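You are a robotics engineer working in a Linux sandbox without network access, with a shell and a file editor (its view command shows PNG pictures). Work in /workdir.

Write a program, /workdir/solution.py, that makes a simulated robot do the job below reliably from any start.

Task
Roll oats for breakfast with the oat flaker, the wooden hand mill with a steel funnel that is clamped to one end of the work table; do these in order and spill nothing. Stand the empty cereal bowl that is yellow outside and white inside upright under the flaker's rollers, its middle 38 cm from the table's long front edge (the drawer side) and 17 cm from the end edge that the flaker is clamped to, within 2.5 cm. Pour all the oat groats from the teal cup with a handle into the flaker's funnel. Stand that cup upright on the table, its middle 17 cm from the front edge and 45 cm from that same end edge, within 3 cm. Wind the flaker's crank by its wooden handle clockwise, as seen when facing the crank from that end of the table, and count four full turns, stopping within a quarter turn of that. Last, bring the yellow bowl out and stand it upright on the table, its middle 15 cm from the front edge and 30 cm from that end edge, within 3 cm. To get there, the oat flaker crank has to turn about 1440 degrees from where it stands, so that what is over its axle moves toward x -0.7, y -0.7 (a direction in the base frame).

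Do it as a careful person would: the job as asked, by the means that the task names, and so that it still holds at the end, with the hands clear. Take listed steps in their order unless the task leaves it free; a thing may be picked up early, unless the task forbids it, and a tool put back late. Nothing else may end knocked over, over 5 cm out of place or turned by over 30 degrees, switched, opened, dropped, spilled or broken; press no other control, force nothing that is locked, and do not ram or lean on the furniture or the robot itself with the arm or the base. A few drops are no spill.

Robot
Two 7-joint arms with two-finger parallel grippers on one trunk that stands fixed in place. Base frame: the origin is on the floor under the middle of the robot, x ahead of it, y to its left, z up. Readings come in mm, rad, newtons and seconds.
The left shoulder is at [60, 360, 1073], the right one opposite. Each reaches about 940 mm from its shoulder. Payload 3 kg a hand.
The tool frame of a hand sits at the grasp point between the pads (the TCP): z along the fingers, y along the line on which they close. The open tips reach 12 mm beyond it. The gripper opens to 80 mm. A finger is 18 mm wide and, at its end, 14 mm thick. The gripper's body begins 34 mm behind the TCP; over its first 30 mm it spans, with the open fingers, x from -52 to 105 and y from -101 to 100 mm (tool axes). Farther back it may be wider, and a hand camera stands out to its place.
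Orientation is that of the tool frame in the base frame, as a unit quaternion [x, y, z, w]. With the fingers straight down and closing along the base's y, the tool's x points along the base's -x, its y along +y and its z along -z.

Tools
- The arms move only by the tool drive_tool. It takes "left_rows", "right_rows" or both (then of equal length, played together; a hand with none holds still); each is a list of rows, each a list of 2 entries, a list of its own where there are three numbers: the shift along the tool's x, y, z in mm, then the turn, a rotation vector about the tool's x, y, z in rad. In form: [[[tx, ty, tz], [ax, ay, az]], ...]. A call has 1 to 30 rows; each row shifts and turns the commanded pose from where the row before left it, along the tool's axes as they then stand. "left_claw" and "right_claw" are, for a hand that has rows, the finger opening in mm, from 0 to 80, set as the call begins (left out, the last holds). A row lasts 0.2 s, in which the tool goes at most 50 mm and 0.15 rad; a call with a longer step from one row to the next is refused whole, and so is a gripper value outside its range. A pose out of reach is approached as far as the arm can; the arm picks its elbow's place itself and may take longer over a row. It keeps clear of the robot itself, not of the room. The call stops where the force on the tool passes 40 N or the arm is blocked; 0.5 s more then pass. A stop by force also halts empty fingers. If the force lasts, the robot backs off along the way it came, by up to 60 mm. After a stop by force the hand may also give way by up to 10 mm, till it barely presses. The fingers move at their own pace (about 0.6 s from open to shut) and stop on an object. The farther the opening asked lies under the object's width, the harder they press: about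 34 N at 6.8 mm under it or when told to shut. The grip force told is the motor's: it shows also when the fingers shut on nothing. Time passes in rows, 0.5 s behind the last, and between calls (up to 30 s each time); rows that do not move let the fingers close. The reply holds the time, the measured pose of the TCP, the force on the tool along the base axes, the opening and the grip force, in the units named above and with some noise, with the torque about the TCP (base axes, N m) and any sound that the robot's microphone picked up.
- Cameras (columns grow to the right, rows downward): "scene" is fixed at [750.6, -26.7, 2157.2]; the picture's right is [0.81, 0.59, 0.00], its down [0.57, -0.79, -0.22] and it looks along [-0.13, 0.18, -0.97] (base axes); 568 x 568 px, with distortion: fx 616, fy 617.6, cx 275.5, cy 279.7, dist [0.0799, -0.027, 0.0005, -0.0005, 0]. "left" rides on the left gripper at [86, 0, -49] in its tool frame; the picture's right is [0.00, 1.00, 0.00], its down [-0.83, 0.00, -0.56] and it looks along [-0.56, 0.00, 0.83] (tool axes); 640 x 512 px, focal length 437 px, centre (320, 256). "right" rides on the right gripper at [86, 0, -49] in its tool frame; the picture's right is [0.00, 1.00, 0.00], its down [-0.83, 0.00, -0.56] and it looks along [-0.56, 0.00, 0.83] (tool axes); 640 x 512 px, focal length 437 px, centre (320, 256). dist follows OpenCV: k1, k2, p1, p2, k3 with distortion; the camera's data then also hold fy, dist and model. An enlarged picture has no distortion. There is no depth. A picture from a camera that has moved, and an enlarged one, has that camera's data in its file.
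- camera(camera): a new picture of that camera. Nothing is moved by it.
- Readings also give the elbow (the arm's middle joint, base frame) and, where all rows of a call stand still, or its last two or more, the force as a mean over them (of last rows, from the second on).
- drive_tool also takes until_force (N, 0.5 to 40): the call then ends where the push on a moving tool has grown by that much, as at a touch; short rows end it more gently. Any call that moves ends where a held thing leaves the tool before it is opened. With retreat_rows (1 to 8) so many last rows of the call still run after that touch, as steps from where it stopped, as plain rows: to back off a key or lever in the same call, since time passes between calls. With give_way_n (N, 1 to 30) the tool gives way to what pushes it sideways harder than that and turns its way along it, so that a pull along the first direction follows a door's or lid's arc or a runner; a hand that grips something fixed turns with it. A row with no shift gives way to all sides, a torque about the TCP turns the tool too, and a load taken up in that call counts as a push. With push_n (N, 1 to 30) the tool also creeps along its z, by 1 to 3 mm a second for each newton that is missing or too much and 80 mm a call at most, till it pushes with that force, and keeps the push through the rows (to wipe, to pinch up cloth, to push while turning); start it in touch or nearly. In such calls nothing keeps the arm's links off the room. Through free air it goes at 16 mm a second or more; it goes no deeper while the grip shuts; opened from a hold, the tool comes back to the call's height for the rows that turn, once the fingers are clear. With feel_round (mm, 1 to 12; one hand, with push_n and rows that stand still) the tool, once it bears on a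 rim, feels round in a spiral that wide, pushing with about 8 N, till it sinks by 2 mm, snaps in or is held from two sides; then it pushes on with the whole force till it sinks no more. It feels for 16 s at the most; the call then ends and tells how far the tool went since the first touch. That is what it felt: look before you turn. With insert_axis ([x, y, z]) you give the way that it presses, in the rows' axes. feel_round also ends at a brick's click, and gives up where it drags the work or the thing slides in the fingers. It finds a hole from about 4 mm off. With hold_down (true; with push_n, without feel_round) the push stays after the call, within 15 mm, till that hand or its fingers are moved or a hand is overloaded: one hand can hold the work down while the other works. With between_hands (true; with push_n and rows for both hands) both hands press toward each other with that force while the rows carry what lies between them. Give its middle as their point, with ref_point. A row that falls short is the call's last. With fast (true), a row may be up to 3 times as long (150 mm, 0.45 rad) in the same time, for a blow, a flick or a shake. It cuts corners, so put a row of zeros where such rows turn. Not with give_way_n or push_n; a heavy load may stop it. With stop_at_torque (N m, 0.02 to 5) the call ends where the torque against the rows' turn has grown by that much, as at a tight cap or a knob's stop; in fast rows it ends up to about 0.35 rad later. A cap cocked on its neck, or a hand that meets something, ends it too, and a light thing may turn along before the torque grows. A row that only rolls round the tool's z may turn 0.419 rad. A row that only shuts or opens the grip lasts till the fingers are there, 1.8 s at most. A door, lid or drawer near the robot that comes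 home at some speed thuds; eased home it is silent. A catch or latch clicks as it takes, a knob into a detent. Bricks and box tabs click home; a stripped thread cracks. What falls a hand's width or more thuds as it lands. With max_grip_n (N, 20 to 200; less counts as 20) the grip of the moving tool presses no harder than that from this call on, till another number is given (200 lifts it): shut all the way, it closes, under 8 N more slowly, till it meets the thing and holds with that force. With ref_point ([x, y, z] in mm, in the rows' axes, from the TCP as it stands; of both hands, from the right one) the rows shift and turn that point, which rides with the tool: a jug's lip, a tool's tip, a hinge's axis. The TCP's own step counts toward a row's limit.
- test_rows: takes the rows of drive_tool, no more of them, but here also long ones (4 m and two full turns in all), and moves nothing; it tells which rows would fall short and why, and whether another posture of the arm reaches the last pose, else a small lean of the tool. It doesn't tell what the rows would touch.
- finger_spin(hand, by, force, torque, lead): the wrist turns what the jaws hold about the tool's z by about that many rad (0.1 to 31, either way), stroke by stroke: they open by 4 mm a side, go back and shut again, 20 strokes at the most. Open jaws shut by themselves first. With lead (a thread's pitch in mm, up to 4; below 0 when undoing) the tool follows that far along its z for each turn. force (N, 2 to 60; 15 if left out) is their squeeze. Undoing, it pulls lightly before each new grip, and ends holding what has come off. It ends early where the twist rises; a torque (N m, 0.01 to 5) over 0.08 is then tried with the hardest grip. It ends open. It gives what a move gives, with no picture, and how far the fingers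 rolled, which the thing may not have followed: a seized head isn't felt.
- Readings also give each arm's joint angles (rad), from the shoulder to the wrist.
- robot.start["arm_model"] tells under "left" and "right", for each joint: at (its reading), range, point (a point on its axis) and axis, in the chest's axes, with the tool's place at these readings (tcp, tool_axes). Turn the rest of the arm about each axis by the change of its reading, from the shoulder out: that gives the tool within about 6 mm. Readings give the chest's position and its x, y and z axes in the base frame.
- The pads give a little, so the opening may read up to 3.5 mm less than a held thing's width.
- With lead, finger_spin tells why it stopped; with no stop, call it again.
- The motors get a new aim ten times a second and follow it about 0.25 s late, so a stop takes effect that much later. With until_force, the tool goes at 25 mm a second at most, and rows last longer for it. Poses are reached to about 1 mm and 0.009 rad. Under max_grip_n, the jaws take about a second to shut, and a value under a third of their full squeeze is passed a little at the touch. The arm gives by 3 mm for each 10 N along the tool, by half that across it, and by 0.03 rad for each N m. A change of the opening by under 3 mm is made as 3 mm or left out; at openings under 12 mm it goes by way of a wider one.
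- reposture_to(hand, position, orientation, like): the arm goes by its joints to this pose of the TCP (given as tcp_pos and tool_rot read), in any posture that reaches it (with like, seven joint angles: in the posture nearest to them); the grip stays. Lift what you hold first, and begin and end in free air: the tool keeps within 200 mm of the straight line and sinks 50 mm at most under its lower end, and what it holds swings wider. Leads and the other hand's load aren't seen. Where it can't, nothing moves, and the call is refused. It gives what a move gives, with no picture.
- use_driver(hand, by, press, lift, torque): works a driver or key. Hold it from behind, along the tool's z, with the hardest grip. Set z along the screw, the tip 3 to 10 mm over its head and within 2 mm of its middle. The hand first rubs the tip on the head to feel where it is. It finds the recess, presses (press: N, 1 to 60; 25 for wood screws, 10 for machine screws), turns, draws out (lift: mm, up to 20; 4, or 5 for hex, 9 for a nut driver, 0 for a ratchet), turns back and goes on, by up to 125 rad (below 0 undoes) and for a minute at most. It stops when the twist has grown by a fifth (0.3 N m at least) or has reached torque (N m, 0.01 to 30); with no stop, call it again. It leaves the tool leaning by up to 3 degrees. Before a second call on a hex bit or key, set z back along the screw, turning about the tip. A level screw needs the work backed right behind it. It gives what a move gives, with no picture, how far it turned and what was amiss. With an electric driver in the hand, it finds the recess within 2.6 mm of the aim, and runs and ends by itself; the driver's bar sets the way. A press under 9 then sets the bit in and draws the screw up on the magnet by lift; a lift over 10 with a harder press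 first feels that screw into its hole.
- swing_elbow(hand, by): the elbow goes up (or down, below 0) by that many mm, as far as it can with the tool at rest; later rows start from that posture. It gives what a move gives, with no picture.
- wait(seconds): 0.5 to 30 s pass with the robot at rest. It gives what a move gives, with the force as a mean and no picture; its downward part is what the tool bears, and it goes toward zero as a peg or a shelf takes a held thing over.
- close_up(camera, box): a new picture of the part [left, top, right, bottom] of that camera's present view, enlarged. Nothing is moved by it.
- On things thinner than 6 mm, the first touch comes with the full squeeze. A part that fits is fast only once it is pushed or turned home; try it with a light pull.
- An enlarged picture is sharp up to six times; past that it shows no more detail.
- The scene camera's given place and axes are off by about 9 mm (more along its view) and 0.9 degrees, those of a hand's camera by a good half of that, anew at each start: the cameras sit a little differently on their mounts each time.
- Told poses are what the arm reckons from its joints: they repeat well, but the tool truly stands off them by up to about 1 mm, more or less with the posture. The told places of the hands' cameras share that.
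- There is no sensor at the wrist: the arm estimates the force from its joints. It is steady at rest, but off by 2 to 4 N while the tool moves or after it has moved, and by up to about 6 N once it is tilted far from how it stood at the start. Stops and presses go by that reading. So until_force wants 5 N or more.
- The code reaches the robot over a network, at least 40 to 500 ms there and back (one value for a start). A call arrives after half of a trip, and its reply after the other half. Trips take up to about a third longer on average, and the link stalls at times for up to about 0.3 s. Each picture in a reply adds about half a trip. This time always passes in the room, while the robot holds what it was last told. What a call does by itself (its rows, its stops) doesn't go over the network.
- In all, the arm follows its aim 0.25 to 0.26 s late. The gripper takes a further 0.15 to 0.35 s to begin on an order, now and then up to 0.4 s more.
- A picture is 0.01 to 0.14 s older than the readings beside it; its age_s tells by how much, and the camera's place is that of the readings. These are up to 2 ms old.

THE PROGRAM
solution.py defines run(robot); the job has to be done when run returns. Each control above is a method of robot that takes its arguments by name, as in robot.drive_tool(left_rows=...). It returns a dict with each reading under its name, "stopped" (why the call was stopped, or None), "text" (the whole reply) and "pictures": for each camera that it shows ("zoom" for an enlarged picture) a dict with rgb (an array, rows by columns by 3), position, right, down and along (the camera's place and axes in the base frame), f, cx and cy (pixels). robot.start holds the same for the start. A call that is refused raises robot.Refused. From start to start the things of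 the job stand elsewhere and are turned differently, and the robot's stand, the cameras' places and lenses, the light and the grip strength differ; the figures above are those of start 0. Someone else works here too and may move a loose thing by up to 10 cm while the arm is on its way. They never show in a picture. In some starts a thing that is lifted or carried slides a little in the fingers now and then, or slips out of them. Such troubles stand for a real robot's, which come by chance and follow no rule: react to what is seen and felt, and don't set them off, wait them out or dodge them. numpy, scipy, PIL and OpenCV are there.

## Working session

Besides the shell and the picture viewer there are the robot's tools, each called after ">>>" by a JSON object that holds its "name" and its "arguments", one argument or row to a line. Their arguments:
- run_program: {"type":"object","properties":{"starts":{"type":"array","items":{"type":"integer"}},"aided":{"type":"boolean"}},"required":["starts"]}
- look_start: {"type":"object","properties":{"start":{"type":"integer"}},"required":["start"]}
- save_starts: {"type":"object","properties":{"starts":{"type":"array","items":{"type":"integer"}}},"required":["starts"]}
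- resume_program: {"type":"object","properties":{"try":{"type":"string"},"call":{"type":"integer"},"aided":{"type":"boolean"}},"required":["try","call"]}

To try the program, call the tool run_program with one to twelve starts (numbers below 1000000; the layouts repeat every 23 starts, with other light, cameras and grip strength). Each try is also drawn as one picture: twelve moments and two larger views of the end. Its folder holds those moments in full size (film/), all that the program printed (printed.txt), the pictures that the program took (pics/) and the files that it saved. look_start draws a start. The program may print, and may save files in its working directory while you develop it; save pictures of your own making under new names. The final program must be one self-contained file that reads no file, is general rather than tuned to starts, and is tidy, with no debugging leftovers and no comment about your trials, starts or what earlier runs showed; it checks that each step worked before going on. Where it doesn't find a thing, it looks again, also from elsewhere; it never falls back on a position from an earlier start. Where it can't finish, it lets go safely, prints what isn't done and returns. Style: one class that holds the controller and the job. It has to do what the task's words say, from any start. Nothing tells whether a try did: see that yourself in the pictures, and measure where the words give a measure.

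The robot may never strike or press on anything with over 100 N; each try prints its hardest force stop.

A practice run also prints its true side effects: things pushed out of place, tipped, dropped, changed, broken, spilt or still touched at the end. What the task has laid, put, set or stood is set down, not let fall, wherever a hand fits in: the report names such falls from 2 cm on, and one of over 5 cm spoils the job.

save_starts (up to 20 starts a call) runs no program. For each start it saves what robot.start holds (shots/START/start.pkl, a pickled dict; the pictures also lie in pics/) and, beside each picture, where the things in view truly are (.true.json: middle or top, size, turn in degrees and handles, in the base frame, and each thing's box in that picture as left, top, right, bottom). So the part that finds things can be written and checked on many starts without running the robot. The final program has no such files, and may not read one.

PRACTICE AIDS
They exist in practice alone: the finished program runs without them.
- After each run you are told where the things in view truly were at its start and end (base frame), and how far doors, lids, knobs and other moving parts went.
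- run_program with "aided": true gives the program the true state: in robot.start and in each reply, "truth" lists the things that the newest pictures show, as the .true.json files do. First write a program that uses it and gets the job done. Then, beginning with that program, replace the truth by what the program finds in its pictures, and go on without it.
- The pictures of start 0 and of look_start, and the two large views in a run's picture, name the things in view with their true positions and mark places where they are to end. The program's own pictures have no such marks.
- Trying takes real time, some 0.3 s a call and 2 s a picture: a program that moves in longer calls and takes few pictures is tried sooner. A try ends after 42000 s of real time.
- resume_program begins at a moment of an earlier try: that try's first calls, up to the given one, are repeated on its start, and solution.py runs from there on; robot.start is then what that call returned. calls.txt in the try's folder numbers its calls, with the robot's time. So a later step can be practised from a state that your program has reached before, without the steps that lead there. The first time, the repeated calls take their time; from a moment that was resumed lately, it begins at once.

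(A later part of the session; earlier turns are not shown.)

View /tmp/m_scene0.png

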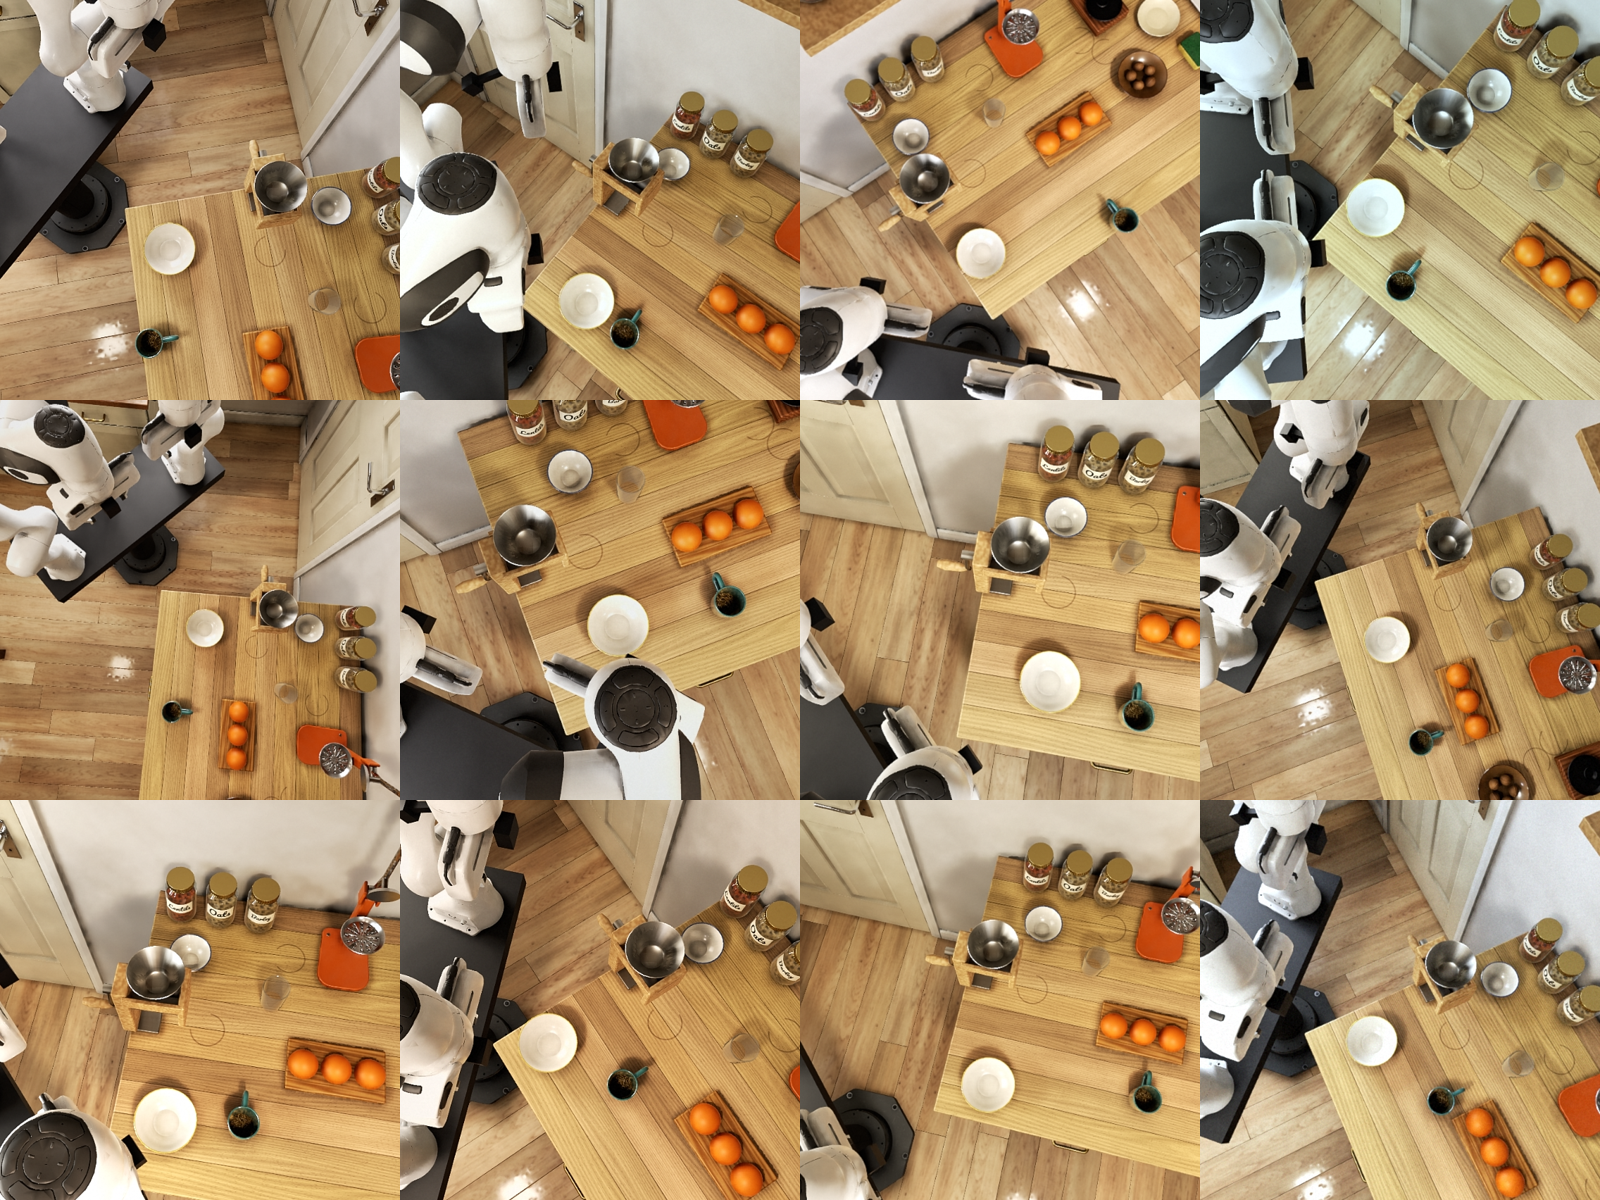

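View /tmp/m_scene1.png

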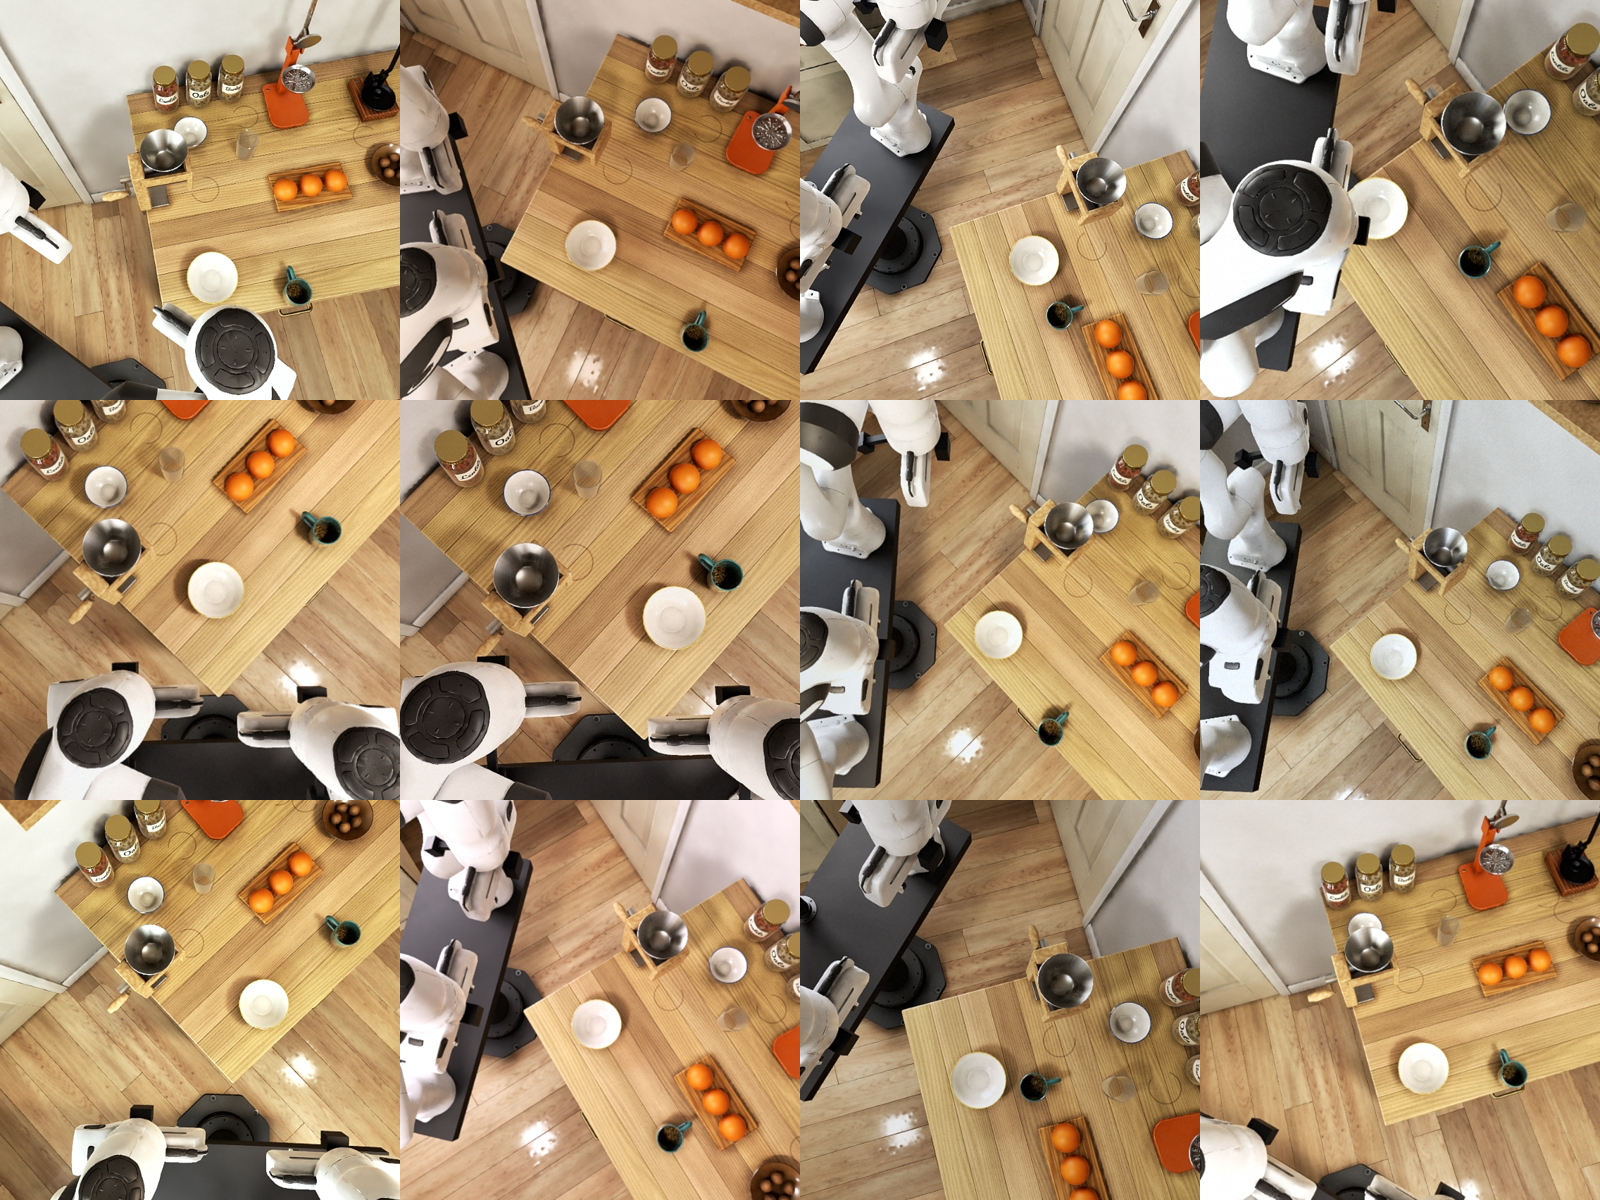

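View /tmp/m_left0.png

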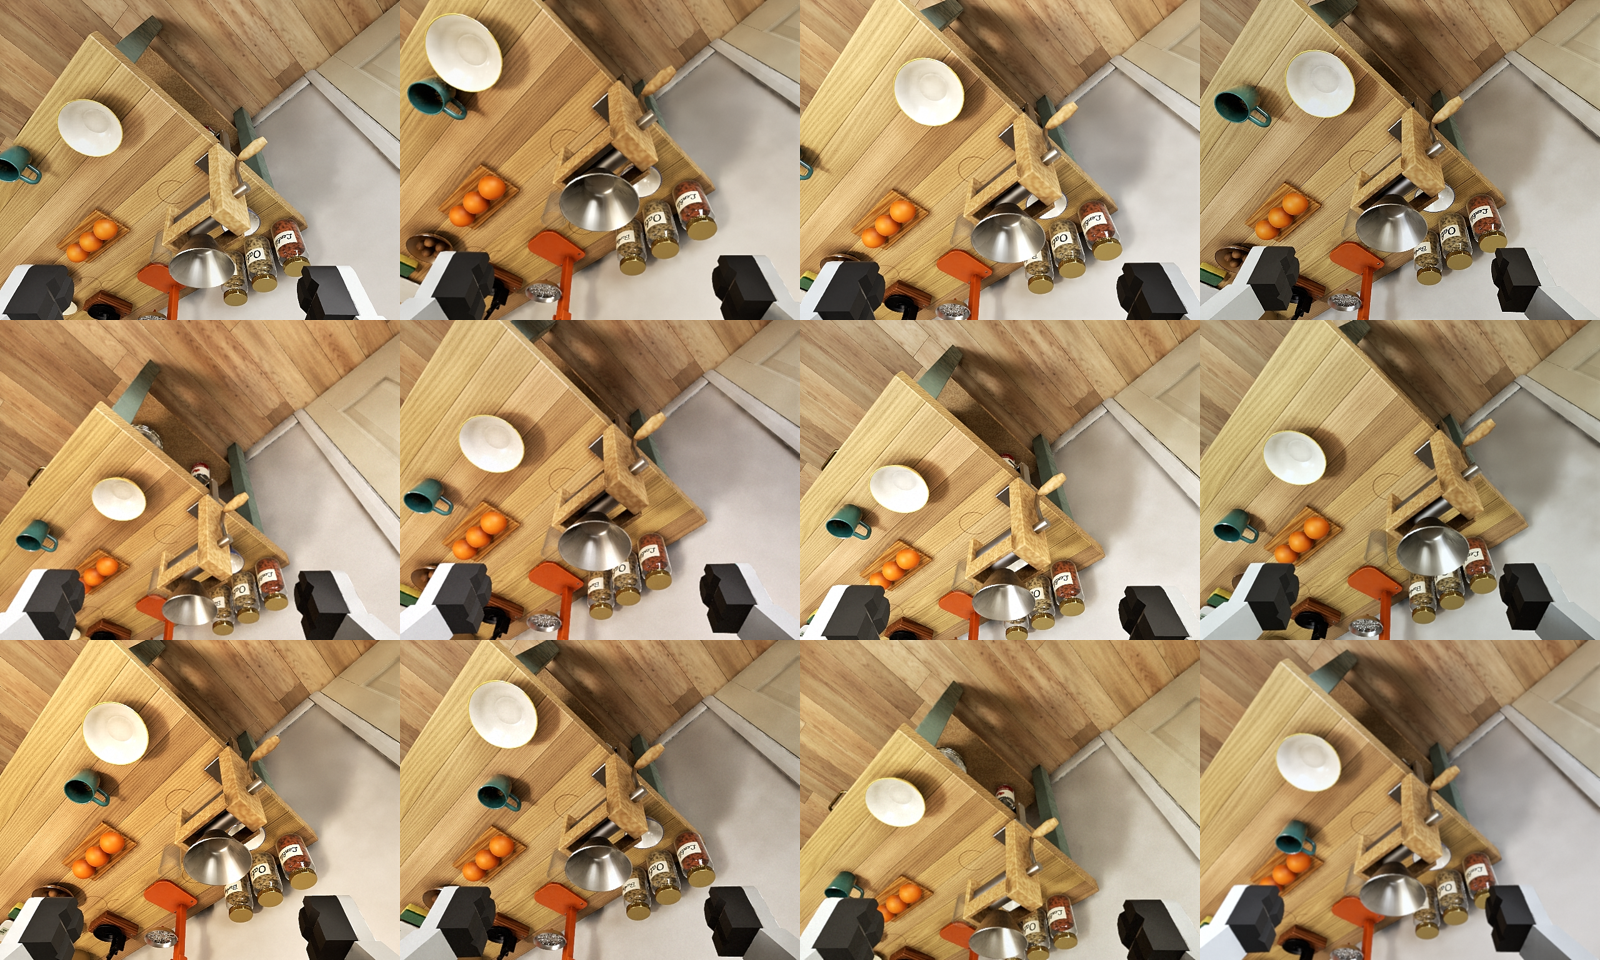

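```bash
cd /workdir; python3 - <<'E'
import pickle,numpy as np
for s in range(30):
    d=pickle.load(open(f'shots/{s}/start.pkl','rb'))
    p=d['pictures']
    print(s,d['left_tcp_pos'],d['right_tcp_pos'],d['chest position'],np.round(p['scene']['position']),p['scene']['f'],p['scene']['rgb'].shape,p['left']['f'],p['right']['f'],p['left']['rgb'].shape, 'dist' in p['left'])
E
```

```text
0 [398.8, 275.8, 1450.3] [323.2, -89.4, 1449.9] [-0.1, -0.0, 1073.1] [ 751.  -27. 2157.] 616.0 (568, 568, 3) 436.8 436.8 (512, 640, 3) False
1 [370.7, 176.6, 1450.6] [314.6, -117.9, 1450.8] [-0.0, 0.1, 1072.9] [ 413. -317. 2087.] 610.9 (568, 568, 3) 436.8 436.8 (512, 640, 3) False
2 [375.4, 166.3, 1450.3] [317.8, -109.2, 1476.6] [-0.0, 0.1, 1073.2] [ 505.  -14. 2240.] 626.2 (568, 568, 3) 436.8 436.8 (512, 640, 3) False
3 [314.4, 119.5, 1450.5] [315.0, -117.4, 1485.9] [-0.1, 0.1, 1073.1] [ 458.  -97. 2166.] 707.9 (568, 568, 3) 436.8 436.8 (512, 640, 3) False
4 [312.9, 123.3, 1469.7] [315.3, -115.1, 1450.7] [0.2, 0.1, 1073.3] [ 704. -176. 2189.] 461.3 (568, 568, 3) 436.8 436.8 (512, 640, 3) False
5 [317.4, 109.7, 1450.0] [376.5, -164.4, 1450.2] [0.1, 0.1, 1072.9] [ 386. -114. 2186.] 758.9 (568, 568, 3) 436.8 436.8 (512, 640, 3) False
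6 [320.6, 99.8, 1450.5] [376.3, -164.0, 1450.5] [0.1, 0.0, 1073.1] [ 476. -155. 2158.] 714.0 (568, 568, 3) 436.8 436.8 (512, 640, 3) False
7 [313.1, 122.2, 1450.4] [309.2, -130.6, 1492.5] [-0.0, -0.0, 1073.1] [ 562. -175. 2218.] 582.3 (568, 568, 3) 436.8 436.8 (512, 640, 3) False
8 [303.1, 144.6, 1481.4] [309.6, -129.8, 1449.9] [-0.1, -0.0, 1073.1] [ 375. -226. 2112.] 702.4 (568, 568, 3) 436.8 436.8 (512, 640, 3) False
9 [284.2, 178.8, 1477.1] [316.1, -112.5, 1449.9] [-0.0, 0.1, 1072.9] [ 510. -165. 2133.] 693.4 (568, 568, 3) 436.8 436.8 (512, 640, 3) False
10 [316.3, 113.7, 1450.4] [371.2, -175.5, 1450.1] [-0.1, -0.1, 1073.1] [ 595. -212. 2203.] 649.3 (568, 568, 3) 436.8 436.8 (512, 640, 3) False
11 [317.0, 111.2, 1449.9] [372.7, -170.8, 1450.0] [0.1, 0.1, 1072.9] [ 630. -281. 2124.] 603.4 (568, 568, 3) 436.8 436.8 (512, 640, 3) False
12 [363.6, 191.0, 1450.2] [370.6, -177.6, 1449.9] [-0.1, 0.2, 1073.1] [ 331. -151. 2118.] 590.0 (568, 568, 3) 436.8 436.8 (512, 640, 3) False
13 [312.3, 123.6, 1450.0] [310.9, -128.5, 1494.2] [0.0, -0.1, 1073.0] [ 498. -192. 2253.] 638.7 (568, 568, 3) 436.8 436.8 (512, 640, 3) False
14 [301.1, 279.4, 1506.8] [326.7, -77.9, 1449.5] [0.1, -0.1, 1073.0] [ 631.  -65. 2154.] 587.6 (568, 568, 3) 436.8 436.8 (512, 640, 3) False
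15 [298.0, 155.4, 1480.5] [308.5, -133.0, 1489.5] [-0.2, 0.0, 1072.9] [ 384. -151. 2157.] 746.1 (568, 568, 3) 436.8 436.8 (512, 640, 3) False
16 [367.8, 182.2, 1450.1] [328.2, -70.4, 1450.4] [-0.1, 0.1, 1073.0] [ 446.   95. 2198.] 703.2 (568, 568, 3) 436.8 436.8 (512, 640, 3) False
17 [367.8, 182.7, 1450.0] [321.1, -99.5, 1450.5] [0.0, -0.1, 1073.0] [ 402.   59. 2163.] 766.5 (568, 568, 3) 436.8 436.8 (512, 640, 3) False
18 [401.8, 271.7, 1450.2] [326.5, -77.5, 1450.2] [-0.0, -0.1, 1072.9] [ 551. -100. 2188.] 586.0 (568, 568, 3) 436.8 436.8 (512, 640, 3) False
19 [372.5, 172.4, 1450.2] [369.4, -180.6, 1450.8] [-0.2, -0.2, 1072.9] [ 600. -332. 2148.] 551.2 (568, 568, 3) 436.8 436.8 (512, 640, 3) False
20 [353.4, 209.2, 1450.2] [324.1, -88.9, 1449.9] [0.1, -0.1, 1072.9] [ 530.  112. 2208.] 615.9 (568, 568, 3) 436.8 436.8 (512, 640, 3) False
21 [309.4, 131.4, 1449.5] [310.0, -128.9, 1451.1] [0.0, -0.1, 1073.0] [ 562. -161. 2191.] 618.8 (568, 568, 3) 436.8 436.8 (512, 640, 3) False
22 [321.5, 95.1, 1450.4] [357.5, -201.8, 1450.4] [0.1, -0.2, 1073.0] [ 598. -130. 2160.] 656.5 (568, 568, 3) 436.8 436.8 (512, 640, 3) False
23 [280.1, 185.7, 1481.8] [327.6, -76.5, 1449.5] [-0.1, 0.0, 1073.0] [ 405.   22. 2143.] 600.0 (568, 568, 3) 436.8 436.8 (512, 640, 3) False
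24 [309.1, 131.3, 1450.2] [313.1, -121.7, 1450.7] [0.0, 0.1, 1072.9] [ 420. -108. 2147.] 766.5 (568, 568, 3) 436.8 436.8 (512, 640, 3) False
25 [356.5, 203.8, 1450.4] [305.4, -139.7, 1493.5] [-0.1, 0.1, 1073.0] [ 341.  -46. 2209.] 682.1 (568, 568, 3) 436.8 436.8 (512, 640, 3) False
26 [376.0, 165.0, 1449.8] [312.8, -122.5, 1485.7] [-0.1, -0.1, 1073.1] [ 421.  -82. 2166.] 766.5 (568, 568, 3) 436.8 436.8 (512, 640, 3) False
27 [315.4, 115.3, 1450.1] [370.2, -177.0, 1450.3] [0.0, 0.1, 1073.1] [ 638. -348. 2147.] 574.8 (568, 568, 3) 436.8 436.8 (512, 640, 3) False
28 [316.8, 111.6, 1478.4] [364.6, -188.7, 1450.3] [0.1, 0.1, 1073.0] [ 568. -245. 2166.] 622.9 (568, 568, 3) 436.8 436.8 (512, 640, 3) False
29 [316.7, 112.1, 1450.4] [295.8, -159.2, 1479.9] [0.0, 0.0, 1073.1] [ 310. -143. 2119.] 681.9 (568, 568, 3) 436.8 436.8 (512, 640, 3) False
```

```bash
mkdir -p /workdir/dev; cd /workdir; cat > dev/base.py <<'E'
import numpy as np, pickle
from scipy.spatial.transform import Rotation as Rot
def unit(v): v=np.asarray(v,float); return v/np.linalg.norm(v)
def frame(z,x):
    z=unit(z); x=np.asarray(x,float); x=unit(x-z*(x@z)); return np.column_stack([x,np.cross(z,x),z])
CAM=np.array([86,0,-49.]); CAMR=np.column_stack([[0,1,0],unit([-.8268,0,-.5625]),unit([-.5625,0,.8268])])
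class Dev:
    def __init__(s,robot):
        s.r=robot; s.last=robot.start; s.log=[]
        s.cmd={h:s.pose(h) for h in('left','right')}
    def pose(s,h): return np.array(s.last[h+'_tcp_pos'],float),Rot.from_quat(s.last[h+'_tool_rot']).as_matrix()
    def rows(s,h,way,step=40,turn=.12):
        p,R=s.cmd[h]; rows=[]
        for p1,R1 in way:
            rv=Rot.from_matrix(R.T@R1).as_rotvec()
            n=max(1,int(np.ceil(max(np.linalg.norm(p1-p)/step,np.linalg.norm(rv)/turn))))
            d=(p1-p)/n
            for i in range(n):
                rows.append([(R.T@d).tolist(),(rv/n).tolist()]); R=R@Rot.from_rotvec(rv/n).as_matrix()
            p=p1
        return rows
    def go(s,h,way,claw=None,step=40,turn=.12,**k):
        rows=s.rows(h,way,step,turn)
        for i in range(0,len(rows),30):
            a={h+'_rows':rows[i:i+30]}
            if claw is not None: a[h+'_claw']=claw
            s.last=s.r.drive_tool(**a,**k); s.log.append(s.last)
            if s.last['stopped']: print('STOP',s.last['stopped']); break
        p,R=s.pose(h)
        err=np.linalg.norm(p-way[-1][0])
        print(h,'t',s.last['time_s'],'at',p,'err %.1f'%err,'rot err %.3f'%Rot.from_matrix(R.T@way[-1][1]).magnitude(),'q',s.last[h+'_joint angles'],'F',s.last[h+'_wrist_force'],'w',s.last[h+'_width'],list(s.last.get('pictures',{})))
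        s.cmd[h]=way[-1] if err<3 and not s.last['stopped'] else (p,R)
        return s.last
    def campose(s,eye,at,up):
        z=unit(np.array(at)-eye); d=-np.array(up,float); d=unit(d-z*(d@z)); C=np.column_stack([np.cross(d,z),d,z])
        R=C@CAMR.T
        return eye-R@CAM,R
    def table(s):
        tb=[t for t in s.truth() if t['name']=='work table'][0]
        a=np.radians(tb['yaw']); u=np.array([np.cos(a),np.sin(a),0]); v=np.array([-u[1],u[0],0])
        s.u,s.v=u,v; s.c=np.array(tb['top'])-950*u-400*v
    def truth(s,rep=None):
        t=(rep or s.r.start)['truth']
        return t['things'] if isinstance(t,dict) else t
    def T(s,a,b,z=0): return s.c+a*s.u+b*s.v+np.array([0,0,z])
E
cat > dev/e1.py <<'E'
def run(robot):
    d=Dev(robot); print(robot.start['truth']); d.table()
    Z=np.array([0,0,1.])
    # from the end, looking at the crank
    r=d.go('left',[d.campose(d.T(-260,330,420),d.T(-20,400,160),-Z)])
    print(r['text']); print(r.keys())
    robot.camera(camera='left')
    r=d.go('left',[d.campose(d.T(-120,150,380),d.T(0,400,150),-Z)])
    robot.camera(camera='left')
    r=d.go('left',[d.campose(d.T(80,120,300),d.T(60,400,150),-Z)])
    robot.camera(camera='left')
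    r=d.go('left',[d.campose(d.T(60,260,520),d.T(80,400,250),-Z)])
    robot.camera(camera='left')
    r=robot.close_up(camera='left',box=[200,150,440,350])
    print(r['text'],r.keys(), {k:v for k,v in r['pictures']['zoom'].items() if k!='rgb'}, r['pictures']['zoom']['rgb'].shape)
    r=d.go('left',[d.campose(d.T(-50,300,550),d.T(80,400,250),-Z)])
    cup=np.array([t for t in d.truth() if t['name']=='groat scoop'][0]['centre'])
    r=d.go('right',[d.campose(cup+[-120,-60,260],cup,-Z)])
    robot.camera(camera='right')
    robot.close_up(camera='right',box=[220,170,420,340])
    r=d.go('right',[d.campose(cup+[-170,-50,170],cup,-Z)])
    robot.close_up(camera='right',box=[180,140,460,370])
    print(robot.test_rows(right_rows=[[[0,0,100],[0,0,0]],[[-900,0,0],[0,0,0]]]))
E
cat dev/base.py dev/e1.py > solution.py
```

```text
(no output)
```

>>> {"name": "run_program", "arguments": {
  "starts": [0],
  "aided": true
}}

```text
start 0: the program ran to its end; ended at 16 s after 16 calls; force stops 0; side effects: none; picture: runs/003_start0/film.png
truly, at the start (base frame, mm): cereal bowl middle [597.0, 35.0, 930.0], turned 152.0 degrees; work table top [1365.0, -332.0, 900.0], turned -45.0 degrees; groat scoop middle [715.0, -176.0, 935.0], turned -135.0 degrees; oat flaker hopper middle [750.0, 283.0, 1171.0], turned -135.0 degrees; oat flaker crank middle [652.0, 379.0, 1014.0], turned to 0.0 degrees (shut 0.0, open 360.0)
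truly, at the end (base frame, mm): cereal bowl middle [597.0, 35.0, 930.0], turned 152.0 degrees; groat scoop middle [715.0, -176.0, 935.0], turned -135.0 degrees; oat flaker hopper middle [750.0, 283.0, 1171.0], turned -135.0 degrees; oat flaker crank middle [652.0, 379.0, 1014.0], turned to 0.0 degrees (shut 0.0, open 360.0); orange half middle [962.0, -14.0, 932.0], turned -135.0 degrees; left work table drawer middle [865.0, -54.0, 759.0], slid to 0.0 (shut 0.0, open 429.0); orange half middle [1018.0, -71.0, 932.0], turned -135.0 degrees; cutting board middle [1018.0, -71.0, 907.0], turned -45.0 degrees
truly, parts that move: oat flaker crank turns from 0 (shut) to 360 (open) degrees: 0 at the start, 0 to 0 on the way, 0 at the end; left work table drawer slides from 0 (shut) to 429 (open) mm: 0 at the start, 0 to 0 on the way, 0 at the end
 2.028, 0.97] F [-0.4, -1.1, -2.7] w 80.0 []
2.56 times; it has an f, cx and cy of its own dict_keys(['stopped', 'text', '2.56 times; it has an f, cx and cy of its own', 'truth', 'pictures']) {'position': array([ 614.4,  174.8, 1377.5]), 'right': array([-0.6329,  0.7742,  0.0076]), 'down': array([0.6385, 0.5164, 0.5707]), 'along': array([ 0.438 ,  0.366 , -0.8211]), 'f': 1118.2, 'cx': 320.0, 'cy': 271.4, 'age_s': 0.125} (512, 640, 3)
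left t 10.8 at [ 680.8  233.7 1331.7] err 86.9 rot err 0.768 q [0.063, 0.646, 0.436, 0.431, -0.305, 2.1, 0.895] F [-0.9, 0.0, -0.8] w 80.0 []
right t 13.9 at [ 665.8 -201.  1136.2] err 0.6 rot err 0.007 q [0.417, 0.302, -0.183, 1.482, 0.028, 1.485, -0.223] F [-0.4, 1.5, -0.9] w 80.0 []
right t 15.6 at [ 634.8 -199.5 1074.1] err 1.0 rot err 0.003 q [0.449, 0.042, -0.178, 2.07, 0.014, 0.82, -0.023] F [0.8, 1.3, 0.5] w 80.0 []
{'stopped': None, 'text': 'right hand would fall short: row 2 (row 2: the arm is stretched; short by 677.0 mm and 0.0 rad; no clear posture reaches the last pose from here)', 'right hand would fall short': 'row 2 (row 2: the arm is stretched; short by 677.0 mm and 0.0 rad; no clear posture reaches the last pose from here)', 'truth': [{'name': 'cereal bowl', 'centre': [597.0, 35.0, 930.0], 'size': [144.0, 137.0, 59.0], 'yaw': 152.0, 'tilt': 0, 'foot_top_z': [900.0, 959.0]}, {'name': 'groat scoop', 'centre': [715.0, -176.0, 935.0], 'size': [115.0, 68.0, 70.0], 'yaw': -135.0, 'tilt': 0, 'foot_top_z': [900.0, 970.0]}, {'name': 'oat flaker hopper', 'centre': [750.0, 283.0, 1171.0], 'size': [120.0, 114.0, 61.0], 'yaw': -135.0, 'tilt': 0, 'foot_top_z': [1140.0, 1202.0]}, {'name': 'oat flaker crank', 'centre': [652.0, 379.0, 1014.0], 'handles': [[636.0, 397.0, 975.0]], 'moves': 'turns', 'axis': [0.71, -0.71, 0.0], 'pivot': [668.0, 365.0, 1075.0], 'now': 0.0, 'shut_open': [0.0, 360.0]}, {'name': 'orange half', 'centre': [962.0, -14.0, 932.0], 'size': [74.0, 74.0, 37.0], 'yaw': -135.0, 'tilt': 0, 'foot_top_z': [914.0, 951.0]}, {'name': 'left work table drawer', 'centre': [865.0, -54.0, 759.0], 'handles': [[682.0, -237.0, 782.0]], 'moves': 'slides', 'axis': [-0.71, -0.71, 0.0], 'now': 0.0, 'shut_open': [0.0, 429.0]}, {'name': 'orange half', 'centre': [1018.0, -71.0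, 932.0], 'size': [74.0, 74.0, 37.0], 'yaw': -135.0, 'tilt': 0, 'foot_top_z': [914.0, 951.0]}, {'name': 'cutting board', 'centre': [1018.0, -71.0, 907.0], 'size': [240.0, 130.0, 14.0], 'yaw': -45.0, 'tilt': 0, 'foot_top_z': [900.0, 914.0]}], 'pictures': {}}
```

```bash
cd /workdir/runs/003_start0; ls . pics film; cat printed.txt | cut -c1-400; cat calls.txt | cut -c1-200; cat > /workdir/dev/mont.py <<'E'
import sys
from PIL import Image, ImageDraw
import os
out,cols,w=sys.argv[1],int(sys.argv[2]),int(sys.argv[3]); fs=sys.argv[4:]
ims=[Image.open(f).convert('RGB') for f in fs]
h=int(w*ims[0].height/ims[0].width)
W=Image.new('RGB',(w*cols,h*((len(fs)+cols-1)//cols)))
for i,im in enumerate(ims):
    im=im.resize((w,h),Image.LANCZOS); ImageDraw.Draw(im).text((3,3),fs[i][-28:],fill=(255,0,0)); W.paste(im,((i%cols)*w,(i//cols)*h))
W.save(out)
E
python3 /workdir/dev/mont.py /tmp/a.png 3 640 $(ls pics/*.png | grep -v 000_)
```

```text
.:
calls.txt
film
film.png
pics
printed.txt
solution.py

film:
00_0s.png
01_0s.png
02_6s.png
03_6s.png
04_6s.png
05_6s.png
06_14s.png
07_14s.png
08_14s.png
09_14s.png
10_16s.png
11_16s.png

pics:
000_left.json
000_left.png
000_right.json
000_right.png
000_scene.json
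000_scene.png
002_left.json
002_left.png
004_left.json
004_left.png
007_left.json
007_left.png
009_left.json
009_left.png
010_zoom.json
010_zoom.png
014_right.json
014_right.png
015_zoom.json
015_zoom.png
017_zoom.json
017_zoom.png
[{'name': 'cereal bowl', 'centre': [597.0, 35.0, 930.0], 'size': [144.0, 137.0, 59.0], 'yaw': 152.0, 'tilt': 0, 'foot_top_z': [900.0, 959.0]}, {'name': 'work table', 'top': [1365.0, -332.0, 900.0], 'size': [1800.0, 740.0], 'yaw': -45.0}, {'name': 'groat scoop', 'centre': [715.0, -176.0, 935.0], 'size': [115.0, 68.0, 70.0], 'yaw': -135.0, 'tilt': 0, 'foot_top_z': [900.0, 970.0]}, {'name': 'oat flak
left t 2.0 at [ 541.   429.7 1286.5] err 0.7 rot err 0.004 q [0.063, -0.3, -0.206, 1.871, 0.042, 1.431, -0.642] F [-0.2, -1.1, 0.0] w 80.0 []
time_s: 2.0
left_tcp_pos: [541.0, 429.7, 1286.5]
left_tool_rot: [0.246, 0.966, -0.022, 0.081]
left_wrist_force: [-0.2, -1.1, 0.0]
left_torque: [0.05, -0.04, 0.01]
left_width: 80.0
left_grasp_force: 0.0
left_joint angles: [0.063, -0.3, -0.206, 1.871, 0.042, 1.431, -0.642]
left_elbow: [45.1, 377.9, 1398.9]
right_tcp_pos: [322.8, -89.7, 1450.1]
right_tool_rot: [-0.002, 1.0, 0.0, -0.001]
right_wrist_force: [-0.8, 0.3, 0.9]
right_torque: [-0.06, -0.19, -0.04]
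right_width: 80.0
right_grasp_force: 0.1
right_joint angles: [0.613, -0.279, 0.131, 1.342, 0.042, 2.077, 0.756]
right_elbow: [47.1, -355.9, 1399.1]
left joints allow a turn about the tool's z of: [3.142, -2.793]
chest position: [-0.3, -0.2, 1073.1]
chest axes: [[1.0, 0.0, 0.0002], [0.0, 1.0, 0.0002], [-0.0002, -0.0002, 1.0]]
dict_keys(['stopped', 'text', 'time_s', 'left_tcp_pos', 'left_tool_rot', 'left_wrist_force', 'left_torque', 'left_width', 'left_grasp_force', 'left_joint angles', 'left_elbow', 'right_tcp_pos', 'right_tool_rot', 'right_wrist_force', 'right_torque', 'right_width', 'right_grasp_force', 'right_joint angles', 'right_elbow', "left joints allow a turn about the tool's z of", 'chest position', 'chest axe
left t 4.5 at [ 522.2  280.3 1257.1] err 0.7 rot err 0.006 q [-0.01, -0.44, 0.19, 2.112, -0.065, 1.215, 0.527] F [0.1, 1.6, -1.6] w 80.0 []
left t 6.2 at [ 616.2  159.9 1197.1] err 0.7 rot err 0.006 q [-0.058, 0.005, 0.543, 1.808, -0.504, 1.25, 1.487] F [-2.4, 1.2, -1.7] w 80.0 []
left t 8.8 at [ 682.6  229.5 1329.7] err 40.1 rot err 0.132 q [0.019, 0.581, 0.463, 0.567, -0.291, 2.028, 0.97] F [-0.4, -1.1, -2.7] w 80.0 []
2.56 times; it has an f, cx and cy of its own dict_keys(['stopped', 'text', '2.56 times; it has an f, cx and cy of its own', 'truth', 'pictures']) {'position': array([ 614.4,  174.8, 1377.5]), 'right': array([-0.6329,  0.7742,  0.0076]), 'down': array([0.6385, 0.5164, 0.5707]), 'along': array([ 0.438 ,  0.366 , -0.8211]), 'f': 1118.2, 'cx': 320.0, 'cy': 271.4, 'age_s': 0.125} (512, 640, 3)
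left t 10.8 at [ 680.8  233.7 1331.7] err 86.9 rot err 0.768 q [0.063, 0.646, 0.436, 0.431, -0.305, 2.1, 0.895] F [-0.9, 0.0, -0.8] w 80.0 []
right t 13.9 at [ 665.8 -201.  1136.2] err 0.6 rot err 0.007 q [0.417, 0.302, -0.183, 1.482, 0.028, 1.485, -0.223] F [-0.4, 1.5, -0.9] w 80.0 []
right t 15.6 at [ 634.8 -199.5 1074.1] err 1.0 rot err 0.003 q [0.449, 0.042, -0.178, 2.07, 0.014, 0.82, -0.023] F [0.8, 1.3, 0.5] w 80.0 []
{'stopped': None, 'text': 'right hand would fall short: row 2 (row 2: the arm is stretched; short by 677.0 mm and 0.0 rad; no clear posture reaches the last pose from here)', 'right hand would fall short': 'row 2 (row 2: the arm is stretched; short by 677.0 mm and 0.0 rad; no clear posture reaches the last pose from here)', 'truth': [{'name': 'cereal bowl', 'centre': [597.0, 35.0, 930.0], 'size': 
1 2.0 s drive_tool
2 2.2 s camera
3 4.5 s drive_tool
4 4.5 s camera
5 6.2 s drive_tool
6 6.3 s camera
7 8.8 s drive_tool
8 8.9 s camera
9 9.1 s close_up
10 10.8 s drive_tool
11 13.9 s drive_tool
12 14.0 s camera
13 14.1 s close_up
14 15.6 s drive_tool
15 15.7 s close_up
16 15.8 s test_rows
```

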